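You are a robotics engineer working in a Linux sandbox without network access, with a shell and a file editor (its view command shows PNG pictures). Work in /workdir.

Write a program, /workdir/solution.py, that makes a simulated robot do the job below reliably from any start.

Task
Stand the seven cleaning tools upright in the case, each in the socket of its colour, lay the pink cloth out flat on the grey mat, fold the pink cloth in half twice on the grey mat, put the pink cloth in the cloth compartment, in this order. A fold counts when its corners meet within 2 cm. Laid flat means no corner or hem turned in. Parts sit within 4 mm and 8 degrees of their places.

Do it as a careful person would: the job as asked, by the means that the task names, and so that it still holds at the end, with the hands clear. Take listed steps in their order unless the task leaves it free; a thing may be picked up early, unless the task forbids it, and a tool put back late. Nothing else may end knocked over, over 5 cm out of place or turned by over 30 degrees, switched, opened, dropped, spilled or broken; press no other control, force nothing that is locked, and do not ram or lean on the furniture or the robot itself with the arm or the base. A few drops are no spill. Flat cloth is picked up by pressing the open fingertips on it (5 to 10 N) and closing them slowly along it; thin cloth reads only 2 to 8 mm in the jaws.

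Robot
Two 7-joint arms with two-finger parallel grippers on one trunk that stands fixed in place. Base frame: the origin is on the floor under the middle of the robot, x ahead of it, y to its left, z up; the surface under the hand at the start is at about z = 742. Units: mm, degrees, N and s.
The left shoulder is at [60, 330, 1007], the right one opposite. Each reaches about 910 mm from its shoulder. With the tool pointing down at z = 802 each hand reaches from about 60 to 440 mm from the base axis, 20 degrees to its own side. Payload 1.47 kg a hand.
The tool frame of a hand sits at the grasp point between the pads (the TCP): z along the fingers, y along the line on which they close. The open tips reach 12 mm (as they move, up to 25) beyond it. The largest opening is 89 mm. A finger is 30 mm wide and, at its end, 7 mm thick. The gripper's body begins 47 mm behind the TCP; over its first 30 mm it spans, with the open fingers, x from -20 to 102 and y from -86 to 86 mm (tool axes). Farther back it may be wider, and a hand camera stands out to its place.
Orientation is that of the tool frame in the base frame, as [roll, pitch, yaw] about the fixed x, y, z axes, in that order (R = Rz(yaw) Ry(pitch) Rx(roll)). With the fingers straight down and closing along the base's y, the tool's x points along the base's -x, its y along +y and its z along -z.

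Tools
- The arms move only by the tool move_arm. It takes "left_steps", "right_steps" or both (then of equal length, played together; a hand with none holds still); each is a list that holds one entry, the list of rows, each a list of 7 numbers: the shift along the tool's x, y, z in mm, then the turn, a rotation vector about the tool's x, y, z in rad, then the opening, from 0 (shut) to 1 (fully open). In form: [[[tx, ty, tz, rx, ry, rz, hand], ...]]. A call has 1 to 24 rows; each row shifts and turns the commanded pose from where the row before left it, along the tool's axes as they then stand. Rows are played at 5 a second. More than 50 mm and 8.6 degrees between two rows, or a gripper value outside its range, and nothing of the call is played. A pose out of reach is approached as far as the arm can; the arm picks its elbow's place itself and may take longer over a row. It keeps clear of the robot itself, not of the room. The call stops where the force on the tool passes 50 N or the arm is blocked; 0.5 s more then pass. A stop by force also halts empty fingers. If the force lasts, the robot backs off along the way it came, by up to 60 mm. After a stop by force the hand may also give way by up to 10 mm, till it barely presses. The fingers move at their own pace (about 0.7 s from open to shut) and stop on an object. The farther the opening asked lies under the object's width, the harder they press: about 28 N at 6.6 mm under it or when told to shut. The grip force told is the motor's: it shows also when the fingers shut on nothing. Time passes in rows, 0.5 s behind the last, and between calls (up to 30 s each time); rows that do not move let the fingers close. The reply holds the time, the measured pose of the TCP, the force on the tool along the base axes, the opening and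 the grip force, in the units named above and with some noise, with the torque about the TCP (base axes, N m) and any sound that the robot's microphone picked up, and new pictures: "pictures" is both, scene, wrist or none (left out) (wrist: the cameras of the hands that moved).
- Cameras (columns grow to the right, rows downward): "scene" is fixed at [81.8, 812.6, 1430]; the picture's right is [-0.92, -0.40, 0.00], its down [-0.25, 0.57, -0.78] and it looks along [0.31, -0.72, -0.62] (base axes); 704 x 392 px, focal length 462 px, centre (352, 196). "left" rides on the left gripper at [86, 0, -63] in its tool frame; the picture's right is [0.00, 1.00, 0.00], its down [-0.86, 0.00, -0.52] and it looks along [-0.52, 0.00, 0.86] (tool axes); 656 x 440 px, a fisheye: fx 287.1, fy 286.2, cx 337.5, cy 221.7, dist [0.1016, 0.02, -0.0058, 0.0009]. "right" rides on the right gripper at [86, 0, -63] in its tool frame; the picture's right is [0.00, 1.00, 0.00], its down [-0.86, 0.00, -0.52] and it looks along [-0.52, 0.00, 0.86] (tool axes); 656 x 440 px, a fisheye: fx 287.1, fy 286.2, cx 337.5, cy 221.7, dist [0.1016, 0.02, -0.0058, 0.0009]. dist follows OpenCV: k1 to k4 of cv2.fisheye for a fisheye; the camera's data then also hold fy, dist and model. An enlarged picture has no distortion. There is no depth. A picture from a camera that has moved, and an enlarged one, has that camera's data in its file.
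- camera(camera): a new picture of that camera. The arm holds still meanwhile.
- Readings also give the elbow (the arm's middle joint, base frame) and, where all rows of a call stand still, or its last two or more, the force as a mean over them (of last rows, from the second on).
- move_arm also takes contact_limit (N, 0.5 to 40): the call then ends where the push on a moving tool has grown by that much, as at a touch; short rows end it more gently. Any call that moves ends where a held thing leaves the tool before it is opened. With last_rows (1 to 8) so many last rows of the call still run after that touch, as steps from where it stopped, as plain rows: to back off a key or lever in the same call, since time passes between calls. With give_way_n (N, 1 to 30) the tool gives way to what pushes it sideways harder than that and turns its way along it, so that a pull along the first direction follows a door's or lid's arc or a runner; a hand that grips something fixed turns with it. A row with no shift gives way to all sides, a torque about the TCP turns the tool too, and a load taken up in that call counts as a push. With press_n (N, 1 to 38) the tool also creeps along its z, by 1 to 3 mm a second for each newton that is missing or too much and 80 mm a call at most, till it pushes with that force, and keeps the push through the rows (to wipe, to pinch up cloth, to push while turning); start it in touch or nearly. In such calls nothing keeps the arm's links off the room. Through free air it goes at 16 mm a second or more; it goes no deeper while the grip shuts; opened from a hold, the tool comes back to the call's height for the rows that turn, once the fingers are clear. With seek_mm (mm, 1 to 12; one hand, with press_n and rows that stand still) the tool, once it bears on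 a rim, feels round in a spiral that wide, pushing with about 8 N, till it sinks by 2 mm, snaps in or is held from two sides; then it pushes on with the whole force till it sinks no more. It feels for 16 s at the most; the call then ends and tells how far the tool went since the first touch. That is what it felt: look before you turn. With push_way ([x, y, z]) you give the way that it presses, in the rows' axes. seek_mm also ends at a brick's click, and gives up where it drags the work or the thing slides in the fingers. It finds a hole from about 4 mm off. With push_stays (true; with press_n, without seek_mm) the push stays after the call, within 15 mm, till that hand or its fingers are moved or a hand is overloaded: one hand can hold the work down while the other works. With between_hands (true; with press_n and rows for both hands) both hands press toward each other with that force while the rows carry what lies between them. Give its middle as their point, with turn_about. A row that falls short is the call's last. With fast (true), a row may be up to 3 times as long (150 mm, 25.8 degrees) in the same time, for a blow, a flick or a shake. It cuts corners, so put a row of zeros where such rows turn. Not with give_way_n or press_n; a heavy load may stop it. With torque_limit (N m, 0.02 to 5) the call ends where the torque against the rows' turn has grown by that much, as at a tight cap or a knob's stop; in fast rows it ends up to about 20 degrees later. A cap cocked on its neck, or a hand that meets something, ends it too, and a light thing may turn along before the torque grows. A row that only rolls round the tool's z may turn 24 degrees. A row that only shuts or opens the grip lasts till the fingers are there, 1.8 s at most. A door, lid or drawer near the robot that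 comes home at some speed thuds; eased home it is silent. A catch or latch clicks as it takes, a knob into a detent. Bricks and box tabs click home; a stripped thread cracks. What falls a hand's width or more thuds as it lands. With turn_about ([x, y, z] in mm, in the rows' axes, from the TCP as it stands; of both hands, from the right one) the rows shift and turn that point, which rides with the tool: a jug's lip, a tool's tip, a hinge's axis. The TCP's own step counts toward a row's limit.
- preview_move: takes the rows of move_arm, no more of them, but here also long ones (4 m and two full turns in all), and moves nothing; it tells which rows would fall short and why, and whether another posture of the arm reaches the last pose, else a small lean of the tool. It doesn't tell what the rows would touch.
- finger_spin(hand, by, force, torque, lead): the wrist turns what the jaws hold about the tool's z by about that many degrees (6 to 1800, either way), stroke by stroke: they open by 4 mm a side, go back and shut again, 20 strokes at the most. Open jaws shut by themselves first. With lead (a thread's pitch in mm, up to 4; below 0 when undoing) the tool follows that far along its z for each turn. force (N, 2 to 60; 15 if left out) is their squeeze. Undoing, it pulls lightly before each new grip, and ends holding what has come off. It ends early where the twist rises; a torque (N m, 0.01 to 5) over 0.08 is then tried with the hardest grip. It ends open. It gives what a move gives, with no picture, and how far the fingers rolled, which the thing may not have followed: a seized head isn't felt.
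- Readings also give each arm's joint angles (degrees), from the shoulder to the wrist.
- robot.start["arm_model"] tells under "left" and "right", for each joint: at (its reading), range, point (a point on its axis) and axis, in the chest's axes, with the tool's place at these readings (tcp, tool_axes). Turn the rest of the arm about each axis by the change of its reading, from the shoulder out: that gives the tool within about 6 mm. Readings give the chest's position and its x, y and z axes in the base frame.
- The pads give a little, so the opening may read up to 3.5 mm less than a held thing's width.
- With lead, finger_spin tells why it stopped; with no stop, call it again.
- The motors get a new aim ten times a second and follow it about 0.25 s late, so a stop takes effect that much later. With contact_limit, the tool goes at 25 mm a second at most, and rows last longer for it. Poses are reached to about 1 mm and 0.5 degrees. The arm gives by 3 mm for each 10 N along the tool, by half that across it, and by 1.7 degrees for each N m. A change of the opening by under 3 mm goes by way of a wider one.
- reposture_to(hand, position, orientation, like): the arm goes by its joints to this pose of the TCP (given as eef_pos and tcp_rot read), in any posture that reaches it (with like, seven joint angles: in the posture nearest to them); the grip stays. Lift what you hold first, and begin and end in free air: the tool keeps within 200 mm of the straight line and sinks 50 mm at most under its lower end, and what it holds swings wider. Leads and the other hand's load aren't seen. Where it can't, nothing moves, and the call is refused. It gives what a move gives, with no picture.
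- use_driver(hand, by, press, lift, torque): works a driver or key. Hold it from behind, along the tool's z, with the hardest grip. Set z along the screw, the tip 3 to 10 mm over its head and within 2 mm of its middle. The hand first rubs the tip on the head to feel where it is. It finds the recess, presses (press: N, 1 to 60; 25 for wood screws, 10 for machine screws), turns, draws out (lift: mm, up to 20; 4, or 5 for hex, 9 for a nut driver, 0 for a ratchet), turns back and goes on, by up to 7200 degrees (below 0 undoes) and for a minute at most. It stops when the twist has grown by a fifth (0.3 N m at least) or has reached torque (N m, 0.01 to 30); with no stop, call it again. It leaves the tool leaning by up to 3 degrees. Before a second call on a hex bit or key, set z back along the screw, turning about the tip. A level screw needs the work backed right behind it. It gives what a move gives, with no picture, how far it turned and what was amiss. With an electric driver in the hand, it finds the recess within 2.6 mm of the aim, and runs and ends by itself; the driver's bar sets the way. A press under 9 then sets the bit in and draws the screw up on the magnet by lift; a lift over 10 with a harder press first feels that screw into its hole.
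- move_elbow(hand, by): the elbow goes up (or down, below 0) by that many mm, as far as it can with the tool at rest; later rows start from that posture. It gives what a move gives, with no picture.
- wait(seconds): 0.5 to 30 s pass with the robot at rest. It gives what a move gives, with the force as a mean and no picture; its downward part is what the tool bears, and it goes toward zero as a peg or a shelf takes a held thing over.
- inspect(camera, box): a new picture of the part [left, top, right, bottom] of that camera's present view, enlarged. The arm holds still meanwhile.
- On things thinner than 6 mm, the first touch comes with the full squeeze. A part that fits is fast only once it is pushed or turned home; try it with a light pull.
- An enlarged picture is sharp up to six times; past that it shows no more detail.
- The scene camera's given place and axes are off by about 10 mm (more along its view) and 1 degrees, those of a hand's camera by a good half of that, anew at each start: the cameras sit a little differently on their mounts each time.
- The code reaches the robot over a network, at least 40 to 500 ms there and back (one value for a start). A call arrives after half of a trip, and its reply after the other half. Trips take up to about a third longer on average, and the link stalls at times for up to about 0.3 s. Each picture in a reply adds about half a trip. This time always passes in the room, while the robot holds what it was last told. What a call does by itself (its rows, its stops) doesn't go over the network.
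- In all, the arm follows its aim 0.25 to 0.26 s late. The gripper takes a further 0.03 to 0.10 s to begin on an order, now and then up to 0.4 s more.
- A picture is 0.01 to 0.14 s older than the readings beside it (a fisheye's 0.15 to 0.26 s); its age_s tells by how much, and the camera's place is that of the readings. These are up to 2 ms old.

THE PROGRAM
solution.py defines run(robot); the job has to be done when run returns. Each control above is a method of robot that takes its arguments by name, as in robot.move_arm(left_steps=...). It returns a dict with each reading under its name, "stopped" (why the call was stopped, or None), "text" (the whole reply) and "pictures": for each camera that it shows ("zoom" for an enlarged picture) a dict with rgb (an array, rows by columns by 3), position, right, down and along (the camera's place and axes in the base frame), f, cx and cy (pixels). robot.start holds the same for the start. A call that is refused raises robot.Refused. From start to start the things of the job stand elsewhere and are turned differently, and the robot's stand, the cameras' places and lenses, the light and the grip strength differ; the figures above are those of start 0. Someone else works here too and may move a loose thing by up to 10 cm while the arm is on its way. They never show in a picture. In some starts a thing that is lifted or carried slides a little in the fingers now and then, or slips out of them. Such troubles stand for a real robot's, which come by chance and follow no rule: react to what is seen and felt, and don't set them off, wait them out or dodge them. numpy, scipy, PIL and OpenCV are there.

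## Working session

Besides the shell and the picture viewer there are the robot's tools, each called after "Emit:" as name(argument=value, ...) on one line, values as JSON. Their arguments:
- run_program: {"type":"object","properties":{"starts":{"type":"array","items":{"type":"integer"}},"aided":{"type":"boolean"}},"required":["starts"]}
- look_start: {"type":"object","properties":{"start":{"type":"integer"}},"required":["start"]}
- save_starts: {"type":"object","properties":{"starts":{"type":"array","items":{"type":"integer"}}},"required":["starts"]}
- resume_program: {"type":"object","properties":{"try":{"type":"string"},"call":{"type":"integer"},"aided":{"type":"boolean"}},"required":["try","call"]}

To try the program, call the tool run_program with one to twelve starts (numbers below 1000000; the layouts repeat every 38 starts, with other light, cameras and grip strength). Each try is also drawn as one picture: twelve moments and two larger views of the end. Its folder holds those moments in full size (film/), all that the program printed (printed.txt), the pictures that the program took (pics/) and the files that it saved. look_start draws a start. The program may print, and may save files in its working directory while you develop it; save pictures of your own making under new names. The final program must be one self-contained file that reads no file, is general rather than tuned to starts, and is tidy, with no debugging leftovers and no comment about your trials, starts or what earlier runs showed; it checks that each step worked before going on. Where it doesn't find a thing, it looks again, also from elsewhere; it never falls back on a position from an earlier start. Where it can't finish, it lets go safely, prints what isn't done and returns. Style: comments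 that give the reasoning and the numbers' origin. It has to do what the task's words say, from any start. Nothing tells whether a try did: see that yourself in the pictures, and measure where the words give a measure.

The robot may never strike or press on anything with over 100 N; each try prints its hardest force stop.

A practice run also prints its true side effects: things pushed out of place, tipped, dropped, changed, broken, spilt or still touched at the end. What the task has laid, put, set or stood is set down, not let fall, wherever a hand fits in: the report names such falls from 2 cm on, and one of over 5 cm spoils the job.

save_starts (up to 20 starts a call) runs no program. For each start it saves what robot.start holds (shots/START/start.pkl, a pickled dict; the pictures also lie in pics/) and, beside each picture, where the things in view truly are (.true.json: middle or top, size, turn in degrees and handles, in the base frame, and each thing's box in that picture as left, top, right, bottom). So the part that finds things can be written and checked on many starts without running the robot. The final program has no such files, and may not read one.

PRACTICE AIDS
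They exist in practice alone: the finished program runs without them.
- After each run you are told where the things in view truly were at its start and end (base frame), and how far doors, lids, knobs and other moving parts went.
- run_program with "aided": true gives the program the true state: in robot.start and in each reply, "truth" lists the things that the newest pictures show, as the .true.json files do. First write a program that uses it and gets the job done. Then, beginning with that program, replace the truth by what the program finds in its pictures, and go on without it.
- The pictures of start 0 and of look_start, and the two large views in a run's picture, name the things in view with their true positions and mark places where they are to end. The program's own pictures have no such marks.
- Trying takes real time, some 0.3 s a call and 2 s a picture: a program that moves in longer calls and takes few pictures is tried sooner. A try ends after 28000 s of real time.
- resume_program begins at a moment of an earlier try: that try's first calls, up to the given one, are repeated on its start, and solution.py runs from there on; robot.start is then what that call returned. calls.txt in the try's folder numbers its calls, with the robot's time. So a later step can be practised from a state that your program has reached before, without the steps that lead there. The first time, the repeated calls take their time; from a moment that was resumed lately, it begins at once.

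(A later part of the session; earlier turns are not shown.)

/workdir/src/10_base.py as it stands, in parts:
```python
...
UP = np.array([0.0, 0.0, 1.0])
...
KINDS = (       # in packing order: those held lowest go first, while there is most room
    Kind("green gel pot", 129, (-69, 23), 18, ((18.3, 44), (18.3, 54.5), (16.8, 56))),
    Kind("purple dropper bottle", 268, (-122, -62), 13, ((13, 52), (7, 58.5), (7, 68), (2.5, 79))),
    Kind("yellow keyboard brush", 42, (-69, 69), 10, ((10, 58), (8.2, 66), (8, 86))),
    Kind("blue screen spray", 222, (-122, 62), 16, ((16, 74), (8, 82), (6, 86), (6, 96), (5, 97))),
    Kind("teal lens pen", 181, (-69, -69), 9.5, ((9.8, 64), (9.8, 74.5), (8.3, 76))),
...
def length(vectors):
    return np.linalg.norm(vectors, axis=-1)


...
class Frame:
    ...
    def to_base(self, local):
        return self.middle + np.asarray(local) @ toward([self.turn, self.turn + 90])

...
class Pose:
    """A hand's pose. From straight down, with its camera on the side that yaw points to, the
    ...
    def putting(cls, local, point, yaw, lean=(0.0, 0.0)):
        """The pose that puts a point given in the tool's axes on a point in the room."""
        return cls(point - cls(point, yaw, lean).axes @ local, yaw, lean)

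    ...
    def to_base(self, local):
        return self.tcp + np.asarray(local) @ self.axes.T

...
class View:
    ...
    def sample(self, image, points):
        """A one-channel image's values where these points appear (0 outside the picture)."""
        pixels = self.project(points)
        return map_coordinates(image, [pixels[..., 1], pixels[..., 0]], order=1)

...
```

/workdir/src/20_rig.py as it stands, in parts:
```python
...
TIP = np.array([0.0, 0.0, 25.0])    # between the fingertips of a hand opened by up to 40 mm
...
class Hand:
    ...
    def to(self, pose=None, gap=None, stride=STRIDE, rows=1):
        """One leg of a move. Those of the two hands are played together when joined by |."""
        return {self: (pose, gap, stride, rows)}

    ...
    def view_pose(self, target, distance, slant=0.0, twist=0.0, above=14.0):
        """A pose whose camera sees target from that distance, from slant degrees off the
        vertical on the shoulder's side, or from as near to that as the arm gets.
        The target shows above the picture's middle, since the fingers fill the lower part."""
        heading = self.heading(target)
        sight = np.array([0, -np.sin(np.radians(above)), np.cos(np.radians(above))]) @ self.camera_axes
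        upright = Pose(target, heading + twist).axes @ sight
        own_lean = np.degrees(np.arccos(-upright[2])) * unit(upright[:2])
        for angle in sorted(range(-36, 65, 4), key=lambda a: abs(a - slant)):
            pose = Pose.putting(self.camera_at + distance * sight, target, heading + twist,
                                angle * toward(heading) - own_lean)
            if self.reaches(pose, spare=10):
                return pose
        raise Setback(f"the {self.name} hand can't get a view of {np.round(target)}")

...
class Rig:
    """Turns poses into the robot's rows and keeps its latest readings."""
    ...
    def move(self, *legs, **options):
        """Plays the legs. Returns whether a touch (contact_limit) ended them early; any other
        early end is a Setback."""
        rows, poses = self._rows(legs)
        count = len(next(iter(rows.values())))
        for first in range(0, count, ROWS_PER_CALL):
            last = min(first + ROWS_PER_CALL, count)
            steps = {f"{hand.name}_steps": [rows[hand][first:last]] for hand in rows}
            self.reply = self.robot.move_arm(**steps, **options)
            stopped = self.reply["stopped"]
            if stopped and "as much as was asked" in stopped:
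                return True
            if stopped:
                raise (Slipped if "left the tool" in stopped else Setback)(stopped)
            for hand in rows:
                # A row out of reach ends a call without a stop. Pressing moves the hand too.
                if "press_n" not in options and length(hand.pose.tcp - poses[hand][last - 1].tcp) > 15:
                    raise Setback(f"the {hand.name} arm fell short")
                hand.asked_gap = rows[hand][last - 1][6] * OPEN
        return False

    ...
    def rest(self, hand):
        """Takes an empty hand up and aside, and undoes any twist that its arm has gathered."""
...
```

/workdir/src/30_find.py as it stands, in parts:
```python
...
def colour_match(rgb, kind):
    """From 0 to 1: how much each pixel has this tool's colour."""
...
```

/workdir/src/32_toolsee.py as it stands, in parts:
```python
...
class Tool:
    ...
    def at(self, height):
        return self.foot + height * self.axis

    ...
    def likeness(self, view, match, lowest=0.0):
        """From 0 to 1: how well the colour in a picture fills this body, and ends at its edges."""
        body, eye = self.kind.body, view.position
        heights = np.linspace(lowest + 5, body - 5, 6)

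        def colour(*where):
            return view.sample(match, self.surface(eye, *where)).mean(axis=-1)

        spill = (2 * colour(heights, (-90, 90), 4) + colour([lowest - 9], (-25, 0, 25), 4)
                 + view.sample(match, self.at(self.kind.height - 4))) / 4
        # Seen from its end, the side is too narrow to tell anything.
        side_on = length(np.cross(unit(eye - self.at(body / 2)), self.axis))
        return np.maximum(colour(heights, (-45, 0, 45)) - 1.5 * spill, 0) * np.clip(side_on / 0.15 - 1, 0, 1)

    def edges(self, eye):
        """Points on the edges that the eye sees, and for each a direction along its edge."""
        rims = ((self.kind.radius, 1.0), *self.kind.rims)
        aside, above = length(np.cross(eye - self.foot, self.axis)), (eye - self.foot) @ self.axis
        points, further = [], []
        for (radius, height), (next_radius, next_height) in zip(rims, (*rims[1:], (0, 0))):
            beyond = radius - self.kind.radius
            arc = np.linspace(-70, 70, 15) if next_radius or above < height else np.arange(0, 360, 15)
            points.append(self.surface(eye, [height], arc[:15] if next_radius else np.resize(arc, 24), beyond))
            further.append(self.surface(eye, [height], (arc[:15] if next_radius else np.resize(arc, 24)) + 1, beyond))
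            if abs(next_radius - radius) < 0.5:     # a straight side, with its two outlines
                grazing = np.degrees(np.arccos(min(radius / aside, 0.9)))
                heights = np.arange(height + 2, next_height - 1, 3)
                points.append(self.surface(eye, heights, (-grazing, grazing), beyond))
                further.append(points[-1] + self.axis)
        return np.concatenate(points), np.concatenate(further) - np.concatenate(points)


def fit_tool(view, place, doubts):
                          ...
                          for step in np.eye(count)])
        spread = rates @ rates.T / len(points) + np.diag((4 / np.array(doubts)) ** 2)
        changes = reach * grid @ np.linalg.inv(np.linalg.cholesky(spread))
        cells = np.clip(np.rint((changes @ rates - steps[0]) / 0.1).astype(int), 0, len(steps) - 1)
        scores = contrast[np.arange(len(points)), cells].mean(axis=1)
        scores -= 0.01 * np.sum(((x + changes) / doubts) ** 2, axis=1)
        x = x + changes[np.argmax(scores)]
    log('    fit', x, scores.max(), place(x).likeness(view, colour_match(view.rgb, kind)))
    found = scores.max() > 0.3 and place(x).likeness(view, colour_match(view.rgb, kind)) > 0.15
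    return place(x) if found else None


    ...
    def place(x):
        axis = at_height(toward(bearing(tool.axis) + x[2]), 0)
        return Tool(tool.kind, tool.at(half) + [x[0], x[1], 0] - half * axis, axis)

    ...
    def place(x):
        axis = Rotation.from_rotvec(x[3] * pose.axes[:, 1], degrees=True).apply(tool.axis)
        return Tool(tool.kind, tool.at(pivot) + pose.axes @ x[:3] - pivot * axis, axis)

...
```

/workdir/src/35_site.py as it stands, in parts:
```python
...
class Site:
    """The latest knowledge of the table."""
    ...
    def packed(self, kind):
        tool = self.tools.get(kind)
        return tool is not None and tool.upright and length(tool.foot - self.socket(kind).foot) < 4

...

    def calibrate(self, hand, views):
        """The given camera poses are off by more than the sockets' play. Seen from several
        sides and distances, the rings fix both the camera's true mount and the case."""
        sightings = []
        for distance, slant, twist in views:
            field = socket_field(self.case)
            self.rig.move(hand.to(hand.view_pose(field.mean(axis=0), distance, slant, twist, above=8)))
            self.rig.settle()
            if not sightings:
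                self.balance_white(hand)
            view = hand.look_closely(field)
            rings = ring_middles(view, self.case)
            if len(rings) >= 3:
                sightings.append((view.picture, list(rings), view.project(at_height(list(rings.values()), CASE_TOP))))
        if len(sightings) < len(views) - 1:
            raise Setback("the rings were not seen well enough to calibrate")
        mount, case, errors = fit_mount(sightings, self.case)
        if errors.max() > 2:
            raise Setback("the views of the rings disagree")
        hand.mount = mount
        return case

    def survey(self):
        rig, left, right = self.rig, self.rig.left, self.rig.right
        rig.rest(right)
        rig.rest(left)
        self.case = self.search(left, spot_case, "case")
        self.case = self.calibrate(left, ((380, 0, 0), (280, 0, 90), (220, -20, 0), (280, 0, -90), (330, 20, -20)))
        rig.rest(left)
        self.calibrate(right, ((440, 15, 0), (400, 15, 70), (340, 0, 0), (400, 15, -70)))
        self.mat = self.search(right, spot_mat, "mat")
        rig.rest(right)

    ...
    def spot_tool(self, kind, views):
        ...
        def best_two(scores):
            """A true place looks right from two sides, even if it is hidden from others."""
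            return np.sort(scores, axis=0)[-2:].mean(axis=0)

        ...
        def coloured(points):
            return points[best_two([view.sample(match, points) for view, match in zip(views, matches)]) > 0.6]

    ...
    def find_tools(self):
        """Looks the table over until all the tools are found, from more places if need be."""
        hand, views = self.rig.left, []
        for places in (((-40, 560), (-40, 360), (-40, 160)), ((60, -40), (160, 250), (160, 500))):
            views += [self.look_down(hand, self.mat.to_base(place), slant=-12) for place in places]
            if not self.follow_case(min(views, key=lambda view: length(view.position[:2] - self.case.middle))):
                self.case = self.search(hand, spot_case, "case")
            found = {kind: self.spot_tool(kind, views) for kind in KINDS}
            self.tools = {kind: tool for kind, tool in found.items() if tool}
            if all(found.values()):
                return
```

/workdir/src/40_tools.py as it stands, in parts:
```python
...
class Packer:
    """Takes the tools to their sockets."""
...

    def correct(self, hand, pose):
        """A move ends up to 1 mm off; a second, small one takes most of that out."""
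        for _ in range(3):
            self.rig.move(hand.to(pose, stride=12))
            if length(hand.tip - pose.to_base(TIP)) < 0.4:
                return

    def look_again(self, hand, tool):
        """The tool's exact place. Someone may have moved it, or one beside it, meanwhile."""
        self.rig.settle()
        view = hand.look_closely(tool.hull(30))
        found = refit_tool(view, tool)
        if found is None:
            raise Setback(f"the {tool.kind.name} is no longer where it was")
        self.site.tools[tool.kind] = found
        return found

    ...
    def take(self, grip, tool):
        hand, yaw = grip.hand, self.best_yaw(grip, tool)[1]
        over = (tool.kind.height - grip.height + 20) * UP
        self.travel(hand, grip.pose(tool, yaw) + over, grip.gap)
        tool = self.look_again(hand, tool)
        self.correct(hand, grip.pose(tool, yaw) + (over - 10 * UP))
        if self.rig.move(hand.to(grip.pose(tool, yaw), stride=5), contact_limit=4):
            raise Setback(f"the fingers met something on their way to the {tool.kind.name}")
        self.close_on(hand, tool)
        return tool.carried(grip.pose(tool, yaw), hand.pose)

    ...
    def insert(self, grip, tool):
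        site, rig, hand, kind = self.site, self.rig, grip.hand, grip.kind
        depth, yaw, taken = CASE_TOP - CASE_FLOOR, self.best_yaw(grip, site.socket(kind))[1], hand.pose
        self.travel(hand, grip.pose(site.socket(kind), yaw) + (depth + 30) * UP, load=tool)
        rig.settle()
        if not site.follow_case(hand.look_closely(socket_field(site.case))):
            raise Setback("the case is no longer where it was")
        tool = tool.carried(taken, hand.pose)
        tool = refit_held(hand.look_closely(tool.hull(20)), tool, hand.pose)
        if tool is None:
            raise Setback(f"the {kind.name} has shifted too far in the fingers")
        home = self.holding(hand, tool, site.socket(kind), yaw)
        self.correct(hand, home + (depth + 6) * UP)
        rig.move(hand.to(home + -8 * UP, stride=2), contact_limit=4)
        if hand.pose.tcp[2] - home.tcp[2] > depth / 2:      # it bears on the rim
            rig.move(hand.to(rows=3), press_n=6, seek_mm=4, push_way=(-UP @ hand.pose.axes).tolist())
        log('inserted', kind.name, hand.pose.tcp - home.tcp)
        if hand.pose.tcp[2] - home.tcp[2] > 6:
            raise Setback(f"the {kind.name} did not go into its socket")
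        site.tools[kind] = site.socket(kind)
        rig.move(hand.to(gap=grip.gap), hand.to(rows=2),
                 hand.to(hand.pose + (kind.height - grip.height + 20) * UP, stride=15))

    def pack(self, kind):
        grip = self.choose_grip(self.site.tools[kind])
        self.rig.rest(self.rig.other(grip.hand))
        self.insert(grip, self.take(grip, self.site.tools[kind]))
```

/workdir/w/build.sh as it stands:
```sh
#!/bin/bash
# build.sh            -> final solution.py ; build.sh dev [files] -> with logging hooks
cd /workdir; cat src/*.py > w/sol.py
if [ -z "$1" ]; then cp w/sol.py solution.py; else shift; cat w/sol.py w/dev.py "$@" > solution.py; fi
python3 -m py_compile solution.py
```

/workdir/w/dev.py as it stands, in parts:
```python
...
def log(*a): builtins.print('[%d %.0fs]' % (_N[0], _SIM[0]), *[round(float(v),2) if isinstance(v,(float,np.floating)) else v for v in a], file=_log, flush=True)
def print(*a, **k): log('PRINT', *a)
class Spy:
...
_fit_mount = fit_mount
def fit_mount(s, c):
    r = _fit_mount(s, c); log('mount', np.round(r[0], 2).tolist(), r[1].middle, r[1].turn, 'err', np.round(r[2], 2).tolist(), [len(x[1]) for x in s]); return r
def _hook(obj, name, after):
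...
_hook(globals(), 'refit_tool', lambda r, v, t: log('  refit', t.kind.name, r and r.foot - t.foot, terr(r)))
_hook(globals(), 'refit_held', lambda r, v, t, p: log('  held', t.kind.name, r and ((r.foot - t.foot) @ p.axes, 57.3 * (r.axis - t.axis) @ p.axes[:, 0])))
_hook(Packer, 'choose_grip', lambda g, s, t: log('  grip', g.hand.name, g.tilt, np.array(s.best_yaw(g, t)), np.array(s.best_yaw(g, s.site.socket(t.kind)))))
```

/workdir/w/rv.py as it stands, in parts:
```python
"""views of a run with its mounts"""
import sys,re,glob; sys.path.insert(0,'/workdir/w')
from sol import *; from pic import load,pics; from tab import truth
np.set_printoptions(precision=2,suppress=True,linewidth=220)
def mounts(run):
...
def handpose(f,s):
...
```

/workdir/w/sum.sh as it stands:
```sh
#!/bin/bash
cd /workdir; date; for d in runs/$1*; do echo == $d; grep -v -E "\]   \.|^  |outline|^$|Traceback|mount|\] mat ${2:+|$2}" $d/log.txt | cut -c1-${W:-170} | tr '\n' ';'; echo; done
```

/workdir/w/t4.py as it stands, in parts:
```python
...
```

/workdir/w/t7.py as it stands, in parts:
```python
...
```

```bash
cd /workdir && python3 - <<'E'
s=open('src/32_toolsee.py').read()
s=s.replace("view.sample(match, self.at(self.kind.height - 4))) / 4","colour([self.kind.height - 4], [0], -self.kind.radius)) / 4")
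s=s.replace('''        aside, above = length(np.cross(eye - self.foot, self.axis)), (eye - self.foot) @ self.axis
''','''        aside = length(np.cross(eye - self.foot, self.axis))
''').replace("if next_radius or above < height else","if next_radius else").replace("(arc[:15] if next_radius else np.resize(arc, 24)) + 1","arc + 1").replace("arc[:15] if next_radius else np.resize(arc, 24)","arc")
open('src/32_toolsee.py','w').write(s)
E
w/build.sh; cd w; python3 t7.py
```

```text
  0.61/0.94 [-0.2  0.7] |  0.69/0.98 [0.6 0.9] |  0.86/1.00 [0.9 0.6] |  0.84/0.98 [0.7 0.3] |  0.75/1.00 [-0.1  0.1] |  0.69/1.00 [0.  0.6] |  0.82/0.98 [0.3 0.2] |  0.29/0.00
  0.65/0.93 [-1.8 -0.7] |  0.65/0.95 [-1.8 -0.2] |  0.90/1.00 [-1.  -0.1] |  0.82/0.93 [-1.7  0.5] |  0.75/1.00 [-1.3 -0.7] |  0.69/1.00 [-2.  -0.3] |  0.84/0.99 [-1.2  0.4] |  0.26/0.00
  0.61/0.96 [ 1.  -0.5] |  0.63/0.96 [1.4 0.1] |  0.88/1.00 [ 0.5 -0.9] |  0.81/1.00 [0.8 0. ] |  0.75/1.00 [1.2 0.2] |  0.72/1.00 [ 0.7 -0.4] |  0.81/1.00 [0.9 0.1] |  0.26/0.00
 [ 1.4  0.4 -1.4 -1.4] 0.76/0.780.19045281410217285
 [ 2.4 -1.2 -1.8 -1.4] 0.70/0.700.165022611618042
 [ 2.5  0.7  3.2 -1.4] 0.75/0.860.1572716236114502
 [ 1.5  1.2 -1.2 -0.9] 0.70/0.930.15649795532226562
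  0.61/0.99 [0.8 0.8] |  0.61/0.78 [-0.4 -0.2] |  0.60/0.89 [-1.7  1. ] |  0.60/0.79 [ 0.4 -0.3] |  0.56/0.93 [0.3 1. ] |  0.08/0.00 None |  0.66/0.26 [-0.5 -0.2] |
```

```bash
cd /workdir && python3 - <<'E'
s=open('src/32_toolsee.py').read()
s=s.replace('''    found = scores.max() > 0.3 and place(x).likeness(view, colour_match(view.rgb, kind)) > 0.15
    return place(x) if found else None
''','''    # A tool scores about 0.7 and clutter 0.3; the right colour, where it shows, adds to that.
    return place(x) if scores.max() + 0.15 * place(x).likeness(view, colour_match(view.rgb, kind)) > 0.48 else None
''')
open('src/32_toolsee.py','w').write(s)
s=open('src/20_rig.py').read()
s=s.replace('''        for angle in sorted(range(-36, 65, 4), key=lambda a: abs(a - slant)):
            pose = Pose.putting(self.camera_at + distance * sight,''','''        for further, angle in itertools.product((0, 50, 100, 150, 200),
                                                sorted(range(-36, 57, 4), key=lambda a: abs(a - slant))):
            pose = Pose.putting(self.camera_at + (distance + further) * sight,''')
s=s.replace('''            if stopped and "as much as was asked" in stopped:
''','''            if stopped and ("as much as was asked" in stopped or "seek_mm" in options):
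''')
open('src/20_rig.py','w').write(s)
s=open('src/35_site.py').read()
s=s.replace("def calibrate(self, hand, views):","def calibrate(self, hand, views, doubt):").replace("fit_mount(sightings, self.case)","fit_mount(sightings, self.case, doubt)").replace("(330, 20, -20)))","(330, 20, -20)), 30)").replace("(400, 15, -70)))","(400, 15, -70)), 1)")
s=s.replace('''            return np.sort(scores, axis=0)[-2:].mean(axis=0)''','''            return np.tensordot([0.4, 0.6], np.sort(scores, axis=0)[-2:], 1)''').replace("for view, match in zip(views, matches)]) > 0.6]","for view, match in zip(views, matches)]) > 0.5]")
s=s.replace("((-40, 560), (-40, 360), (-40, 160))","((-20, 580), (-90, 430), (-20, 280), (-90, 130))")
open('src/35_site.py','w').write(s)
s=open('src/40_tools.py').read()
a=s.index('    def correct'); b=s.index('    def look_again')
s=s[:a]+'''    def descend(self, hand, pose, heights):
        """Comes down on a pose in stages, each of which takes out what the last one missed.
        Going on downward keeps the play in the joints to one side."""
        for height in heights:
            self.rig.move(hand.to(pose + height * UP, stride=12))
            log('    off', hand.tip - (pose + height * UP).to_base(TIP))

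'''+s[b:]
s=s.replace('''        self.correct(hand, grip.pose(tool, yaw) + (over - 10 * UP))
''','''        self.descend(hand, grip.pose(tool, yaw) + over, (-8, -14))
''').replace("self.correct(hand, home + (depth + 6) * UP)","self.descend(hand, home + depth * UP, (20, 12, 6))")
open('src/40_tools.py','w').write(s)
E
cat > w/exp2.py <<'E'
def run(robot):
    rig=Rig(Spy(robot)); site=Site(rig); L,R=rig.hands
    try:
        site.survey(); p=Packer(site)
        for i in range(5):
            rig.rest(R); rig.rest(L); site.find_tools()
            todo=[k for k in KINDS if not site.packed(k)]; log('TODO',len(todo))
            if not todo: break
            try:
                for k in todo: p.pack(k)
            except Setback as e:
                log('SETBACK',e)
                if 'case' in str(e) or 'no longer' not in str(e): raise
    except Exception:
        log(traceback.format_exc()); rig.robot.wait(seconds=2); rig.robot.camera(camera='left'); rig.robot.camera(camera='scene')
E
sed -i 's/r and ((r.foot - t.foot) @ p.axes, 57.3 \* (r.axis - t.axis) @ p.axes\[:, 0\])/r and (r.foot - t.foot) @ p.axes/' w/dev.py; w/build.sh dev w/exp2.py
```

```text
(no output)
```

Emit:
run_program(starts=[0,2,4,11,13,8], aided=true)

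```text
start 0: the program ran to its end; ended at 39 s after 24 calls; force stops 0; side effects: none; picture: runs/011_start0/film.png
truly, at the start (base frame, mm): black kit case middle [540.0, 179.0, 755.0], turned 2.0 degrees; blue screen spray middle [298.0, 127.0, 788.0], turned -58.0 degrees; red air duster middle [310.0, 374.0, 792.0], turned -61.0 degrees; purple dropper bottle middle [314.0, 265.0, 779.0], turned 150.0 degrees; yellow keyboard brush middle [262.0, 317.0, 783.0], turned -74.0 degrees; green gel pot middle [362.0, 463.0, 768.0], turned -102.0 degrees; orange swab tube middle [295.0, 69.0, 782.0], turned -18.0 degrees; teal lens pen middle [287.0, 18.0, 780.0], turned -5.0 degrees; pink cloth middle [400.0, -199.0, 762.0], its own corners [[334.0, -134.0, 757.0], [370.0, -204.0, 743.0], [356.0, -232.0, 774.0], [461.0, -152.0, 743.0]], 22% lying open; grey mat top [410.0, -155.0, 742.0], turned -90.0 degrees; cloth compartment top [595.0, 181.0, 746.0], turned 2.0 degrees
truly, at the end (base frame, mm): black kit case middle [540.0, 179.0, 755.0], turned 2.0 degrees; blue screen spray middle [298.0, 127.0, 788.0], turned -58.0 degrees; red air duster middle [310.0, 374.0, 792.0], turned -61.0 degrees; purple dropper bottle middle [314.0, 265.0, 779.0], turned 150.0 degrees; yellow keyboard brush middle [262.0, 317.0, 783.0], turned -74.0 degrees; green gel pot middle [362.0, 463.0, 768.0], turned -102.0 degrees; orange swab tube middle [295.0, 69.0, 782.0], turned -18.0 degrees; teal lens pen middle [287.0, 18.0, 780.0], turned -5.0 degrees; pink cloth middle [400.0, -199.0, 762.0], its own corners [[334.0, -134.0, 757.0], [370.0, -204.0, 743.0], [356.0, -232.0, 774.0], [461.0, -152.0, 743.0]], 22% lying open; grey mat top [410.0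, -155.0, 742.0], turned -90.0 degrees; cloth compartment top [595.0, 181.0, 746.0], turned 2.0 degrees

start 2: the program ran to its end; ended at 43 s after 24 calls; force stops 0; side effects: none; picture: runs/011_start2/film.png
truly, at the start (base frame, mm): black kit case middle [669.0, 285.0, 755.0], turned 95.0 degrees; blue screen spray middle [388.0, 422.0, 788.0], turned 140.0 degrees; red air duster middle [393.0, 69.0, 792.0], turned -86.0 degrees; purple dropper bottle middle [438.0, 153.0, 779.0], turned 37.0 degrees; yellow keyboard brush middle [468.0, 254.0, 783.0], turned -109.0 degrees; green gel pot middle [459.0, 370.0, 768.0], turned 162.0 degrees; orange swab tube middle [512.0, 222.0, 782.0], turned 167.0 degrees; teal lens pen middle [386.0, 183.0, 778.0], turned 171.0 degrees; pink cloth middle [533.0, -195.0, 762.0], its own corners [[459.0, -138.0, 757.0], [520.0, -186.0, 743.0], [504.0, -253.0, 762.0], [578.0, -103.0, 743.0]], 29% lying open; grey mat top [510.0, -155.0, 742.0], turned -90.0 degrees; cloth compartment top [663.0, 340.0, 746.0], turned 95.0 degrees
truly, at the end (base frame, mm): black kit case middle [669.0, 285.0, 755.0], turned 95.0 degrees; blue screen spray middle [388.0, 422.0, 788.0], turned 140.0 degrees; red air duster middle [393.0, 69.0, 792.0], turned -86.0 degrees; purple dropper bottle middle [438.0, 153.0, 779.0], turned 37.0 degrees; yellow keyboard brush middle [468.0, 254.0, 783.0], turned -109.0 degrees; green gel pot middle [459.0, 370.0, 768.0], turned 162.0 degrees; orange swab tube middle [512.0, 222.0, 782.0], turned 167.0 degrees; teal lens pen middle [386.0, 183.0, 778.0], turned 171.0 degrees; pink cloth middle [533.0, -195.0, 762.0], its own corners [[459.0, -138.0, 757.0], [520.0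, -186.0, 743.0], [504.0, -253.0, 762.0], [578.0, -103.0, 743.0]], 29% lying open; grey mat top [510.0, -155.0, 742.0], turned -90.0 degrees; cloth compartment top [663.0, 340.0, 746.0], turned 95.0 degrees

start 4: the program ran to its end; ended at 40 s after 24 calls; force stops 0; side effects: none; picture: runs/011_start4/film.png
truly, at the start (base frame, mm): black kit case middle [718.0, 302.0, 755.0], turned 44.0 degrees; blue screen spray middle [492.0, 196.0, 788.0], turned 156.0 degrees; red air duster middle [598.0, 531.0, 792.0], turned 18.0 degrees; purple dropper bottle middle [480.0, 323.0, 779.0], turned -3.0 degrees; yellow keyboard brush middle [434.0, 333.0, 783.0], turned -75.0 degrees; green gel pot middle [496.0, 499.0, 768.0], turned 178.0 degrees; orange swab tube middle [497.0, 370.0, 782.0], turned 173.0 degrees; teal lens pen middle [446.0, 446.0, 778.0], turned 94.0 degrees; pink cloth middle [662.0, -2.0, 762.0], its own corners [[577.0, 43.0, 750.0], [634.0, -9.0, 743.0], [624.0, -56.0, 754.0], [714.0, 90.0, 743.0]], 24% lying open; grey mat top [610.0, -55.0, 742.0], turned -90.0 degrees; cloth compartment top [757.0, 340.0, 746.0], turned 44.0 degrees
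truly, at the end (base frame, mm): black kit case middle [718.0, 302.0, 755.0], turned 44.0 degrees; blue screen spray middle [492.0, 196.0, 788.0], turned 156.0 degrees; red air duster middle [598.0, 531.0, 792.0], turned 18.0 degrees; purple dropper bottle middle [480.0, 323.0, 779.0], turned -3.0 degrees; yellow keyboard brush middle [434.0, 333.0, 783.0], turned -75.0 degrees; green gel pot middle [496.0, 499.0, 768.0], turned 178.0 degrees; orange swab tube middle [497.0, 370.0, 782.0], turned 173.0 degrees; teal lens pen middle [446.0, 446.0, 778.0], turned 94.0 degrees; pink cloth middle [662.0, -2.0, 762.0], its own corners [[577.0, 43.0, 750.0], [634.0, -9.0, 743.0], [624.0, -56.0, 754.0], [714.0, 90.0, 743.0]], 24% lying open; grey mat top [610.0, -55.0, 742.0], turned -90.0 degrees; cloth compartment top [757.0, 340.0, 746.0], turned 44.0 degrees

start 11: the program ran to its end; ended at 39 s after 24 calls; force stops 0; side effects: none; picture: runs/011_start11/film.png
truly, at the start (base frame, mm): black kit case middle [751.0, 428.0, 755.0], turned -96.0 degrees; blue screen spray middle [471.0, 376.0, 788.0], turned 94.0 degrees; red air duster middle [535.0, 472.0, 792.0], turned 56.0 degrees; purple dropper bottle middle [509.0, 177.0, 781.0], turned 13.0 degrees; yellow keyboard brush middle [451.0, 460.0, 783.0], turned -55.0 degrees; green gel pot middle [463.0, 653.0, 768.0], turned 159.0 degrees; orange swab tube middle [476.0, 262.0, 782.0], turned -103.0 degrees; teal lens pen middle [528.0, 329.0, 778.0], turned 57.0 degrees; pink cloth middle [613.0, 66.0, 763.0], its own corners [[540.0, 122.0, 769.0], [594.0, 78.0, 743.0], [584.0, 11.0, 776.0], [631.0, 164.0, 743.0]], 28% lying open; grey mat top [610.0, 45.0, 742.0], turned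 -90.0 degrees; cloth compartment top [746.0, 373.0, 746.0], turned -96.0 degrees
truly, at the end (base frame, mm): black kit case middle [751.0, 428.0, 755.0], turned -96.0 degrees; blue screen spray middle [471.0, 376.0, 788.0], turned 94.0 degrees; red air duster middle [535.0, 472.0, 792.0], turned 56.0 degrees; purple dropper bottle middle [509.0, 177.0, 781.0], turned 13.0 degrees; yellow keyboard brush middle [451.0, 460.0, 783.0], turned -55.0 degrees; green gel pot middle [463.0, 653.0, 768.0], turned 159.0 degrees; orange swab tube middle [476.0, 262.0, 782.0], turned -103.0 degrees; teal lens pen middle [528.0, 329.0, 778.0], turned 57.0 degrees; pink cloth middle [613.0, 66.0, 763.0], its own corners [[540.0, 122.0, 769.0], [594.0, 78.0, 743.0], [584.0, 11.0, 776.0], [631.0, 164.0, 743.0]], 28% lying open; grey mat top [610.0, 45.0, 742.0], turned -90.0 degrees; cloth compartment top [746.0, 373.0, 746.0], turned -96.0 degrees

start 13: the program ran to its end; ended at 37 s after 24 calls; force stops 0; side effects: none; picture: runs/011_start13/film.png
truly, at the start (base frame, mm): black kit case middle [453.0, 232.0, 755.0], turned 76.0 degrees; blue screen spray middle [208.0, 323.0, 788.0], turned -143.0 degrees; red air duster middle [268.0, 383.0, 792.0], turned 92.0 degrees; purple dropper bottle middle [267.0, -41.0, 781.0], turned 11.0 degrees; yellow keyboard brush middle [278.0, 230.0, 783.0], turned -114.0 degrees; green gel pot middle [246.0, 460.0, 768.0], turned -11.0 degrees; orange swab tube middle [226.0, 146.0, 782.0], turned 165.0 degrees; teal lens pen middle [368.0, 444.0, 778.0], turned -131.0 degrees; pink cloth middle [458.0, -181.0, 762.0], its own corners [[370.0, -141.0, 752.0], [430.0, -186.0, 743.0], [493.0, -313.0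, 749.0], [516.0, -101.0, 743.0]], 32% lying open; grey mat top [410.0, -155.0, 742.0], turned -90.0 degrees; cloth compartment top [466.0, 285.0, 746.0], turned 76.0 degrees; light switch rocker middle [736.0, -330.0, 1143.0], turned to 7.0 degrees (shut -7.0, open 7.0)
truly, at the end (base frame, mm): black kit case middle [453.0, 232.0, 755.0], turned 76.0 degrees; blue screen spray middle [208.0, 323.0, 788.0], turned -143.0 degrees; red air duster middle [268.0, 383.0, 792.0], turned 92.0 degrees; purple dropper bottle middle [267.0, -41.0, 781.0], turned 11.0 degrees; yellow keyboard brush middle [278.0, 230.0, 783.0], turned -114.0 degrees; green gel pot middle [246.0, 460.0, 768.0], turned -11.0 degrees; orange swab tube middle [226.0, 146.0, 782.0], turned 165.0 degrees; teal lens pen middle [368.0, 444.0, 778.0], turned -131.0 degrees; pink cloth middle [458.0, -181.0, 762.0], its own corners [[370.0, -141.0, 752.0], [430.0, -186.0, 743.0], [493.0, -313.0, 749.0], [516.0, -101.0, 743.0]], 32% lying open; grey mat top [410.0, -155.0, 742.0], turned -90.0 degrees; cloth compartment top [466.0, 285.0, 746.0], turned 76.0 degrees; light switch rocker middle [736.0, -330.0, 1143.0], turned to 7.0 degrees (shut -7.0, open 7.0)
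truly, parts that move: light switch rocker turns from -7 (shut) to 7 (open) degrees: 7 at the start, 7 to 7 on the way, 7 at the end

start 8: the program ran to its end; ended at 37 s after 24 calls; force stops 0; side effects: none; picture: runs/011_start8/film.png
truly, at the start (base frame, mm): black kit case middle [660.0, 287.0, 755.0], turned -88.0 degrees; blue screen spray middle [466.0, 73.0, 790.0], turned 89.0 degrees; red air duster middle [488.0, 285.0, 792.0], turned -172.0 degrees; purple dropper bottle middle [386.0, 194.0, 779.0], turned -157.0 degrees; yellow keyboard brush middle [446.0, 364.0, 783.0], turned -114.0 degrees; green gel pot middle [430.0, 480.0, 768.0], turned 146.0 degrees; orange swab tube middle [402.0, 26.0, 784.0], turned 153.0 degrees; teal lens pen middle [465.0, 411.0, 778.0], turned 138.0 degrees; pink cloth middle [552.0, -128.0, 761.0], its own corners [[457.0, -85.0, 760.0], [519.0, -133.0, 743.0], [520.0, -191.0, 755.0], [593.0, -32.0, 743.0]], 28% lying open; grey mat top [560.0, -105.0, 742.0], turned -90.0 degrees; cloth compartment top [662.0, 232.0, 746.0], turned -88.0 degrees
truly, at the end (base frame, mm): black kit case middle [660.0, 287.0, 755.0], turned -88.0 degrees; blue screen spray middle [466.0, 73.0, 790.0], turned 89.0 degrees; red air duster middle [488.0, 285.0, 792.0], turned -172.0 degrees; purple dropper bottle middle [386.0, 194.0, 779.0], turned -157.0 degrees; yellow keyboard brush middle [446.0, 364.0, 783.0], turned -114.0 degrees; green gel pot middle [430.0, 480.0, 768.0], turned 146.0 degrees; orange swab tube middle [402.0, 26.0, 784.0], turned 153.0 degrees; teal lens pen middle [465.0, 411.0, 778.0], turned 138.0 degrees; pink cloth middle [552.0, -128.0, 761.0], its own corners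 [[457.0, -85.0, 760.0], [519.0, -133.0, 743.0], [520.0, -191.0, 755.0], [593.0, -32.0, 743.0]], 28% lying open; grey mat top [560.0, -105.0, 742.0], turned -90.0 degrees; cloth compartment top [662.0, 232.0, 746.0], turned -88.0 degrees
```

```bash
cd /workdir && tail -2 runs/011_start0/log.txt; sed -i 's/def fit_mount(s, c):/def fit_mount(s, c, d):/; s/_fit_mount(s, c); /_fit_mount(s, c, d); /' w/dev.py; w/build.sh dev w/exp2.py
```

```text
TypeError: fit_mount() takes 2 positional arguments but 3 were given
```

Emit:
run_program(starts=[4,13], aided=true)

```text
start 4: the program ran to its end; ended at 162 s after 103 calls; force stops 0; side effects: kit alcohol is still touched; picture: runs/012_start4/film.png
truly, at the start (base frame, mm): black kit case middle [718.0, 302.0, 755.0], turned 44.0 degrees; blue screen spray middle [492.0, 196.0, 788.0], turned 156.0 degrees; red air duster middle [598.0, 531.0, 792.0], turned 18.0 degrees; purple dropper bottle middle [480.0, 323.0, 779.0], turned -3.0 degrees; yellow keyboard brush middle [434.0, 333.0, 783.0], turned -75.0 degrees; green gel pot middle [496.0, 499.0, 768.0], turned 178.0 degrees; orange swab tube middle [497.0, 370.0, 782.0], turned 173.0 degrees; teal lens pen middle [446.0, 446.0, 778.0], turned 94.0 degrees; pink cloth middle [662.0, -2.0, 762.0], its own corners [[577.0, 43.0, 750.0], [634.0, -9.0, 743.0], [624.0, -56.0, 754.0], [714.0, 90.0, 743.0]], 24% lying open; grey mat top [610.0, -55.0, 742.0], turned -90.0 degrees; cloth compartment top [757.0, 340.0, 746.0], turned 44.0 degrees
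truly, at the end (base frame, mm): black kit case middle [718.0, 302.0, 755.0], turned 44.0 degrees; blue screen spray middle [492.0, 196.0, 788.0], turned 156.0 degrees; red air duster middle [598.0, 531.0, 792.0], turned 18.0 degrees; purple dropper bottle middle [669.0, 173.0, 794.0], turned -41.0 degrees; yellow keyboard brush middle [434.0, 333.0, 783.0], turned -75.0 degrees; green gel pot middle [652.0, 271.0, 774.0], turned 143.0 degrees; orange swab tube middle [497.0, 370.0, 782.0], turned 173.0 degrees; teal lens pen middle [446.0, 446.0, 778.0], turned 94.0 degrees; pink cloth middle [662.0, -2.0, 762.0], its own corners [[577.0, 43.0, 750.0], [634.0, -9.0, 743.0], [624.0, -56.0, 754.0], [714.0, 90.0, 743.0]], 24% lying open; grey mat top [610.0, -55.0, 742.0], turned -90.0 degrees; cloth compartment top [757.0, 340.0, 746.0], turned 44.0 degrees

start 13: the program ran to its end; ended at 124 s after 81 calls; force stops 0; side effects: kit alcohol is still touched; picture: runs/012_start13/film.png
truly, at the start (base frame, mm): black kit case middle [453.0, 232.0, 755.0], turned 76.0 degrees; blue screen spray middle [208.0, 323.0, 788.0], turned -143.0 degrees; red air duster middle [268.0, 383.0, 792.0], turned 92.0 degrees; purple dropper bottle middle [267.0, -41.0, 781.0], turned 11.0 degrees; yellow keyboard brush middle [278.0, 230.0, 783.0], turned -114.0 degrees; green gel pot middle [246.0, 460.0, 768.0], turned -11.0 degrees; orange swab tube middle [226.0, 146.0, 782.0], turned 165.0 degrees; teal lens pen middle [368.0, 444.0, 778.0], turned -131.0 degrees; pink cloth middle [458.0, -181.0, 762.0], its own corners [[370.0, -141.0, 752.0], [430.0, -186.0, 743.0], [493.0, -313.0, 749.0], [516.0, -101.0, 743.0]], 32% lying open; grey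 mat top [410.0, -155.0, 742.0], turned -90.0 degrees; cloth compartment top [466.0, 285.0, 746.0], turned 76.0 degrees; light switch rocker middle [736.0, -330.0, 1143.0], turned to 7.0 degrees (shut -7.0, open 7.0)
truly, at the end (base frame, mm): black kit case middle [453.0, 232.0, 755.0], turned 76.0 degrees; blue screen spray middle [208.0, 323.0, 788.0], turned -143.0 degrees; red air duster middle [268.0, 383.0, 792.0], turned 92.0 degrees; purple dropper bottle middle [484.0, 97.0, 839.0], turned 44.0 degrees; yellow keyboard brush middle [278.0, 230.0, 783.0], turned -114.0 degrees; green gel pot middle [414.0, 170.0, 774.0], turned 66.0 degrees; orange swab tube middle [226.0, 146.0, 782.0], turned 165.0 degrees; teal lens pen middle [368.0, 444.0, 778.0], turned -131.0 degrees; pink cloth middle [458.0, -181.0, 762.0], its own corners [[370.0, -141.0, 752.0], [430.0, -186.0, 743.0], [493.0, -313.0, 749.0], [516.0, -101.0, 743.0]], 32% lying open; grey mat top [410.0, -155.0, 742.0], turned -90.0 degrees; cloth compartment top [466.0, 285.0, 746.0], turned 76.0 degrees; light switch rocker middle [736.0, -330.0, 1143.0], turned to 7.0 degrees (shut -7.0, open 7.0)
truly, parts that move: light switch rocker turns from -7 (shut) to 7 (open) degrees: 7 at the start, 7 to 7 on the way, 7 at the end
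```

```bash
cd /workdir; cat > w/ts.sh <<'E'
#!/bin/bash
cd /workdir; w/sum.sh $1 "$2" | sed -E "s/\[[0-9]* [0-9]*s\] +//g; s/ (gel pot|dropper bottle|keyboard brush|screen spray|lens pen|swab tube|air duster)//g; s/ +/ /g; s/\[ /[/g; s/ \]/]/g; s/;(grip|TODO)/\n\1/g"
E
chmod +x w/ts.sh; w/ts.sh 012
```

```text
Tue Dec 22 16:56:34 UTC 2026
== runs/012_start13
case True 6 [452.8 230.8] 75.22;spot green 4 [3.9 0.7 0.];spot purple 4 [-5.1 -5.3 0.5];spot yellow 4 [-1.1 -0.3 0.];spot blue 4 [-0.1 2.7 0.5];spot teal 4 [1.9 1.7 0.];spot orange 4 [-0.1 2.7 0.];spot red 4 [-0.1 2.7 0.5]
TODO 7
grip left 20 [34.8 -77.5] [50.9 -0.4];fit [-3.9 -0.4] 0.66 0.58;refit green [-3.9 -0.4 0.] [0.1 0.3 0.];off [-0.4 -0.2 -1.];off [0.4 1. 0.9];case True 5 [453.1 232.1] 75.36;fit [1.9 -0.8 -2.2 -0.6] 0.82 0.76;held green [1.6 -0.8 -2.3];off [-0.3 -0.7 0.];off [-0.2 0.5 -0.];off [-0.6 0.2 0.3];inserted green [1. -0.1 1.9]
grip left 0 [129.9 -61.8] [61.9 -28.7];fit [4.8 5.6] 0.42 0.98;refit purple [4.8 5.6 0.] [-0.2 0.4 0.5];off [0.5 -0.9 -0.4];off [0.6 0.6 1.1];case False 2 [453.1 232.1] 75.36;SETBACK the case is no longer where it was;<run_path>.Setback: the case is no longer where it was;
== runs/012_start4
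case True 7 [716.4 303.7] 44.16;spot green 4 [-4.2 3.9 0.];spot purple 4 [-3.2 2.9 0.5];spot yellow 4 [-2.2 1.9 0.];spot blue 4 [-3.2 -5.1 0.5];spot teal 4 [-2.2 -0.1 0.];spot orange 4 [-2.2 0.9 0.];spot red 4 [-4.2 4.9 0.5]
TODO 7
grip left 0 [26.6 45.8] [107.8 -5.6];fit [12.5 -11.5] 0.11 0.0;refit green None None;SETBACK the green is no longer where it was;case True 7 [716.7 303.7] 44.19;spot green 4 [-4.2 0.9 0.];spot purple 4 [-6.2 -0.1 0.5];spot yellow 4 [-2.2 1.9 0.];spot blue 4 [-3.2 -5.1 0.5];spot teal 4 [-2.2 -0.1 0.];spot orange 4 [-2.2 0.9 0.];spot red 4 [-4.2 4.9 0.5]
TODO 7
grip left 0 [23.2 29.2] [108.1 -5.6];fit [2.7 -0.3] 0.6 0.93;refit green [2.7 -0.3 0.] [-1.6 0.7 0.];off [0.7 0.8 -0.2];off [0.8 0.4 0.3];case True 5 [716.3 303.] 44.25;fit [-1.2 -1.1 5.6 -1.1] 0.68 0.94;held green [-1.8 -1.1 5.6];off [0.8 1.1 0.];off [-0. -0.4 0.];off [0.1 0.1 0.];inserted green [0.4 0.1 0.8]
grip left 0 [8.5 23.] [37.4 -14.3];fit [5.4 0.9] 0.62 0.87;refit purple [5.4 0.9 0.] [-0.8 0.8 0.5];off [-0.4 -0.6 -0.2];off [1.2 -0.6 0.2];case True 4 [715.5 302.9] 44.23;fit [3.8 -0.3 -5. -4.9] 0.65 0.67;held purple [1.2 -0.3 -5.1];off [-0.8 -1. 0.2];off [-0.3 0.6 -1.1];off [0.1 -0.8 0.8];inserted purple [0.3 -0.7 10.9];SETBACK the purple did not go into its socket;<run_path>.Setback: the purple did not go into its socket;
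```

```bash
cd /workdir; grep -E "^\[(9[5-9]|10[0-9])" runs/012_start4/log.txt | grep " \. " | cut -c1-150; python3 w/mont.py 3 500 012_start4:zoom:-3: 012_start13:zoom:-2: 012_start4:zoom:9,
```

```text
[97 154s]   . move 2  2r L [665.2 173.5 839.8] F[-0.9  0.6 -0.3] g26.0/24 J[ 148  -57 -113   89  -57   67   30]  
[98 155s]   . move 1  1r L [665.7 175.1 830.5] F[-0.7  0.  -1. ] g26.0/24 J[ 149  -58 -114   89  -58   66   31]  
[99 156s]   . move 1  1r L [665.9 173.6 826.4] F[-0.2 -0.2 -0.8] g26.0/24 J[ 149  -58 -115   90  -58   65   32]  
[100 159s]   . move 20 {'contact_limit': 4} 4r L [666.2 173.8 806.5] F[ 1.9 -0.6 -0.2] g26.0/23 J[ 149  -60 -116   90  -60   64   32]  stopped in row 
```

View /workdir/w/a.png

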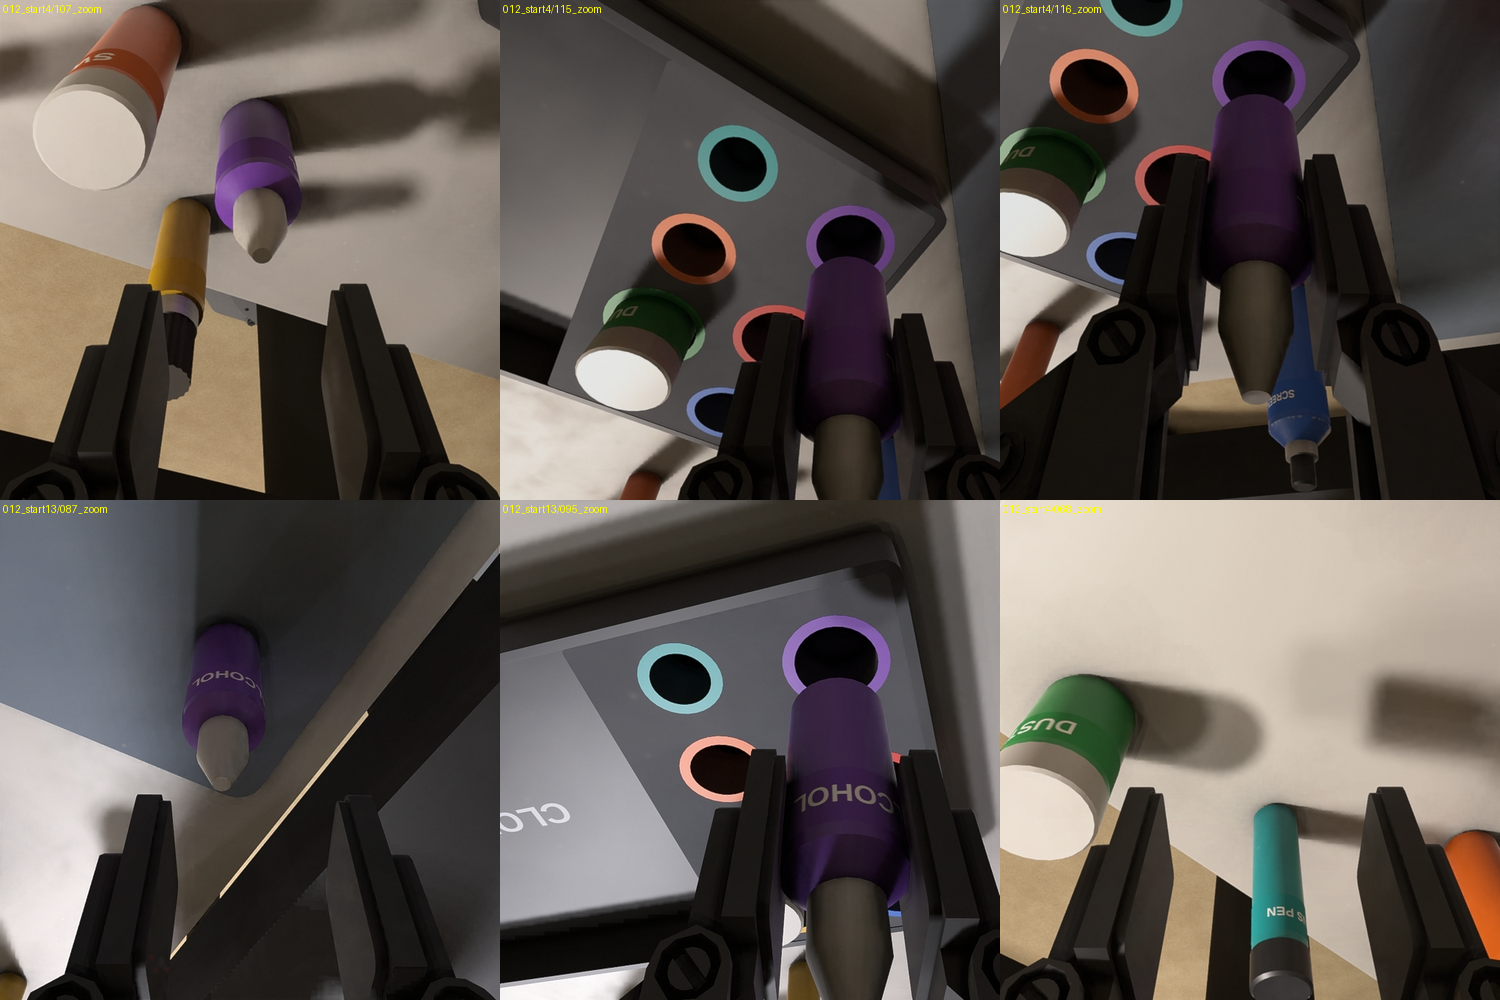

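```bash
cd /workdir; grep -E " \. .* L \[" runs/012_start4/log.txt | sed -E 's/^\[([0-9]+).* L (\[[^]]*\]).* J(\[[^]]*\]).*/\1 \2 \3/; s/ +/ /g; s/\.[0-9]?//g' | awk 'NR%1==0' | tr '\n' ';' | cut -c1-2200; echo; python3 - <<'E'
import re,glob,numpy as np
rows=[]
for f in glob.glob('runs/01[02]*/log.txt')+glob.glob('runs/009*/log.txt'):
    for h,p,j in re.findall(r' ([LR]) \[([^]]*)\] F.*? J\[([^]]*)\]',open(f).read()): rows.append([*map(float,p.split()),*map(float,j.split())])
r=np.array(rows); print(len(r)); print(np.histogram2d(r[:,3],r[:,4],[np.arange(-90,181,30),[-90,-45,-20,0,20,45,90]])[0].astype(int).T)
E
```

```text
2 [ 359 500 1030] [ 28 -40 -44 130 -26 82 21];3 [ 475 303 1052] [ 46 -32 -34 132 -24 60 19];6 [ 598 242 1057] [ 55 -6 -44 115 -6 46 4];10 [640 178 960] [ 57 39 -49 79 6 75 93];13 [641 235 909] [ 32 26 -27 96 14 58 -8];16 [660 286 958 ] [ 1 31 -7 78 26 79 -112];19 [525 272 976] [ 16 -19 -6 152 44 7 -61];22 [ 358 498 1029] [-30 -27 0 132 0 74 -5];40 [ 359 500 1029] [ 28 -40 -44 130 -26 82 21];41 [ 591 523 1061] [ 30 24 -65 85 23 80 -15];44 [ 518 376 1058] [ 59 -16 -57 111 -15 73 12];47 [ 592 224 1061] [ 63 14 -59 92 13 75 -9];50 [ 520 74 1062] [ 75 8 -49 96 6 74 -5];53 [490 498 839] [ 40 20 -64 128 26 46 5];56 [491 502 950] [ 66 -1 -87 120 -1 60 25];57 [ 360 497 1031] [ 35 -44 -47 130 -31 85 26];58 [ 587 527 1058] [ 105 -28 -108 86 -28 80 18];61 [ 520 375 1061] [ 71 -22 -65 110 -22 75 17];64 [ 592 226 1059] [ 130 -22 -106 92 -22 77 15];67 [ 519 74 1058] [140 -19 -99 96 -21 76 15];70 [427 531 841 ] [ 66 -43 -90 134 -52 59 38];73 [432 536 832] [ 68 -43 -93 133 -53 58 38];74 [432 536 827] [ 69 -43 -94 133 -54 58 39];75 [431 537 798 ] [ 73 -44 -100 133 -57 54 40];76 [430 537 798 ] [ 73 -44 -100 134 -57 54 40];77 [649 269 857] [ 137 -55 -110 92 -53 73 30];81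 [652 271 853] [ 136 -55 -110 92 -54 71 30];82 [651 269 845] [ 136 -55 -111 93 -55 70 31];83 [651 270 839] [ 137 -56 -112 93 -55 70 32];84 [651 270 809] [ 138 -58 -114 94 -58 67 33];85 [651 270 853] [ 136 -55 -110 92 -54 71 31];86 [473 325 864] [ 91 -38 -85 134 -46 59 58];89 [478 323 855] [ 94 -38 -88 134 -46 58 58];90 [480 323 850] [ 95 -38 -90 134 -47 57 58];91 [478 323 794] [ 104 -38 -103 135 -53 50 62];92 [478 323 794] [ 104 -38 -103 135 -53 50 62];93 [673 173 855] [ 154 -59 -114 79 -54 76 27];97 [665 173 839] [ 148 -57 -113 89 -57 67 30];98 [665 175 830] [ 149 -58 -114 89 -58 66 31];99 [665 173 826] [ 149 -58 -115 90 -58 65 32];100 [666 173 806] [ 149 -60 -116 90 -60 64 32];

403
[[ 0  0  0  4 12  2  3 10  7]
 [ 0  0 14 45 31 13 16  1  3]
 [ 0  0 14 14 30  4  5  2  0]
 [ 0  0 16 24 14 14  3  0  0]
 [ 0  0 14 23 27  8  2  0  0]
 [ 0  0  1 10  9  3  0  0  0]]
```

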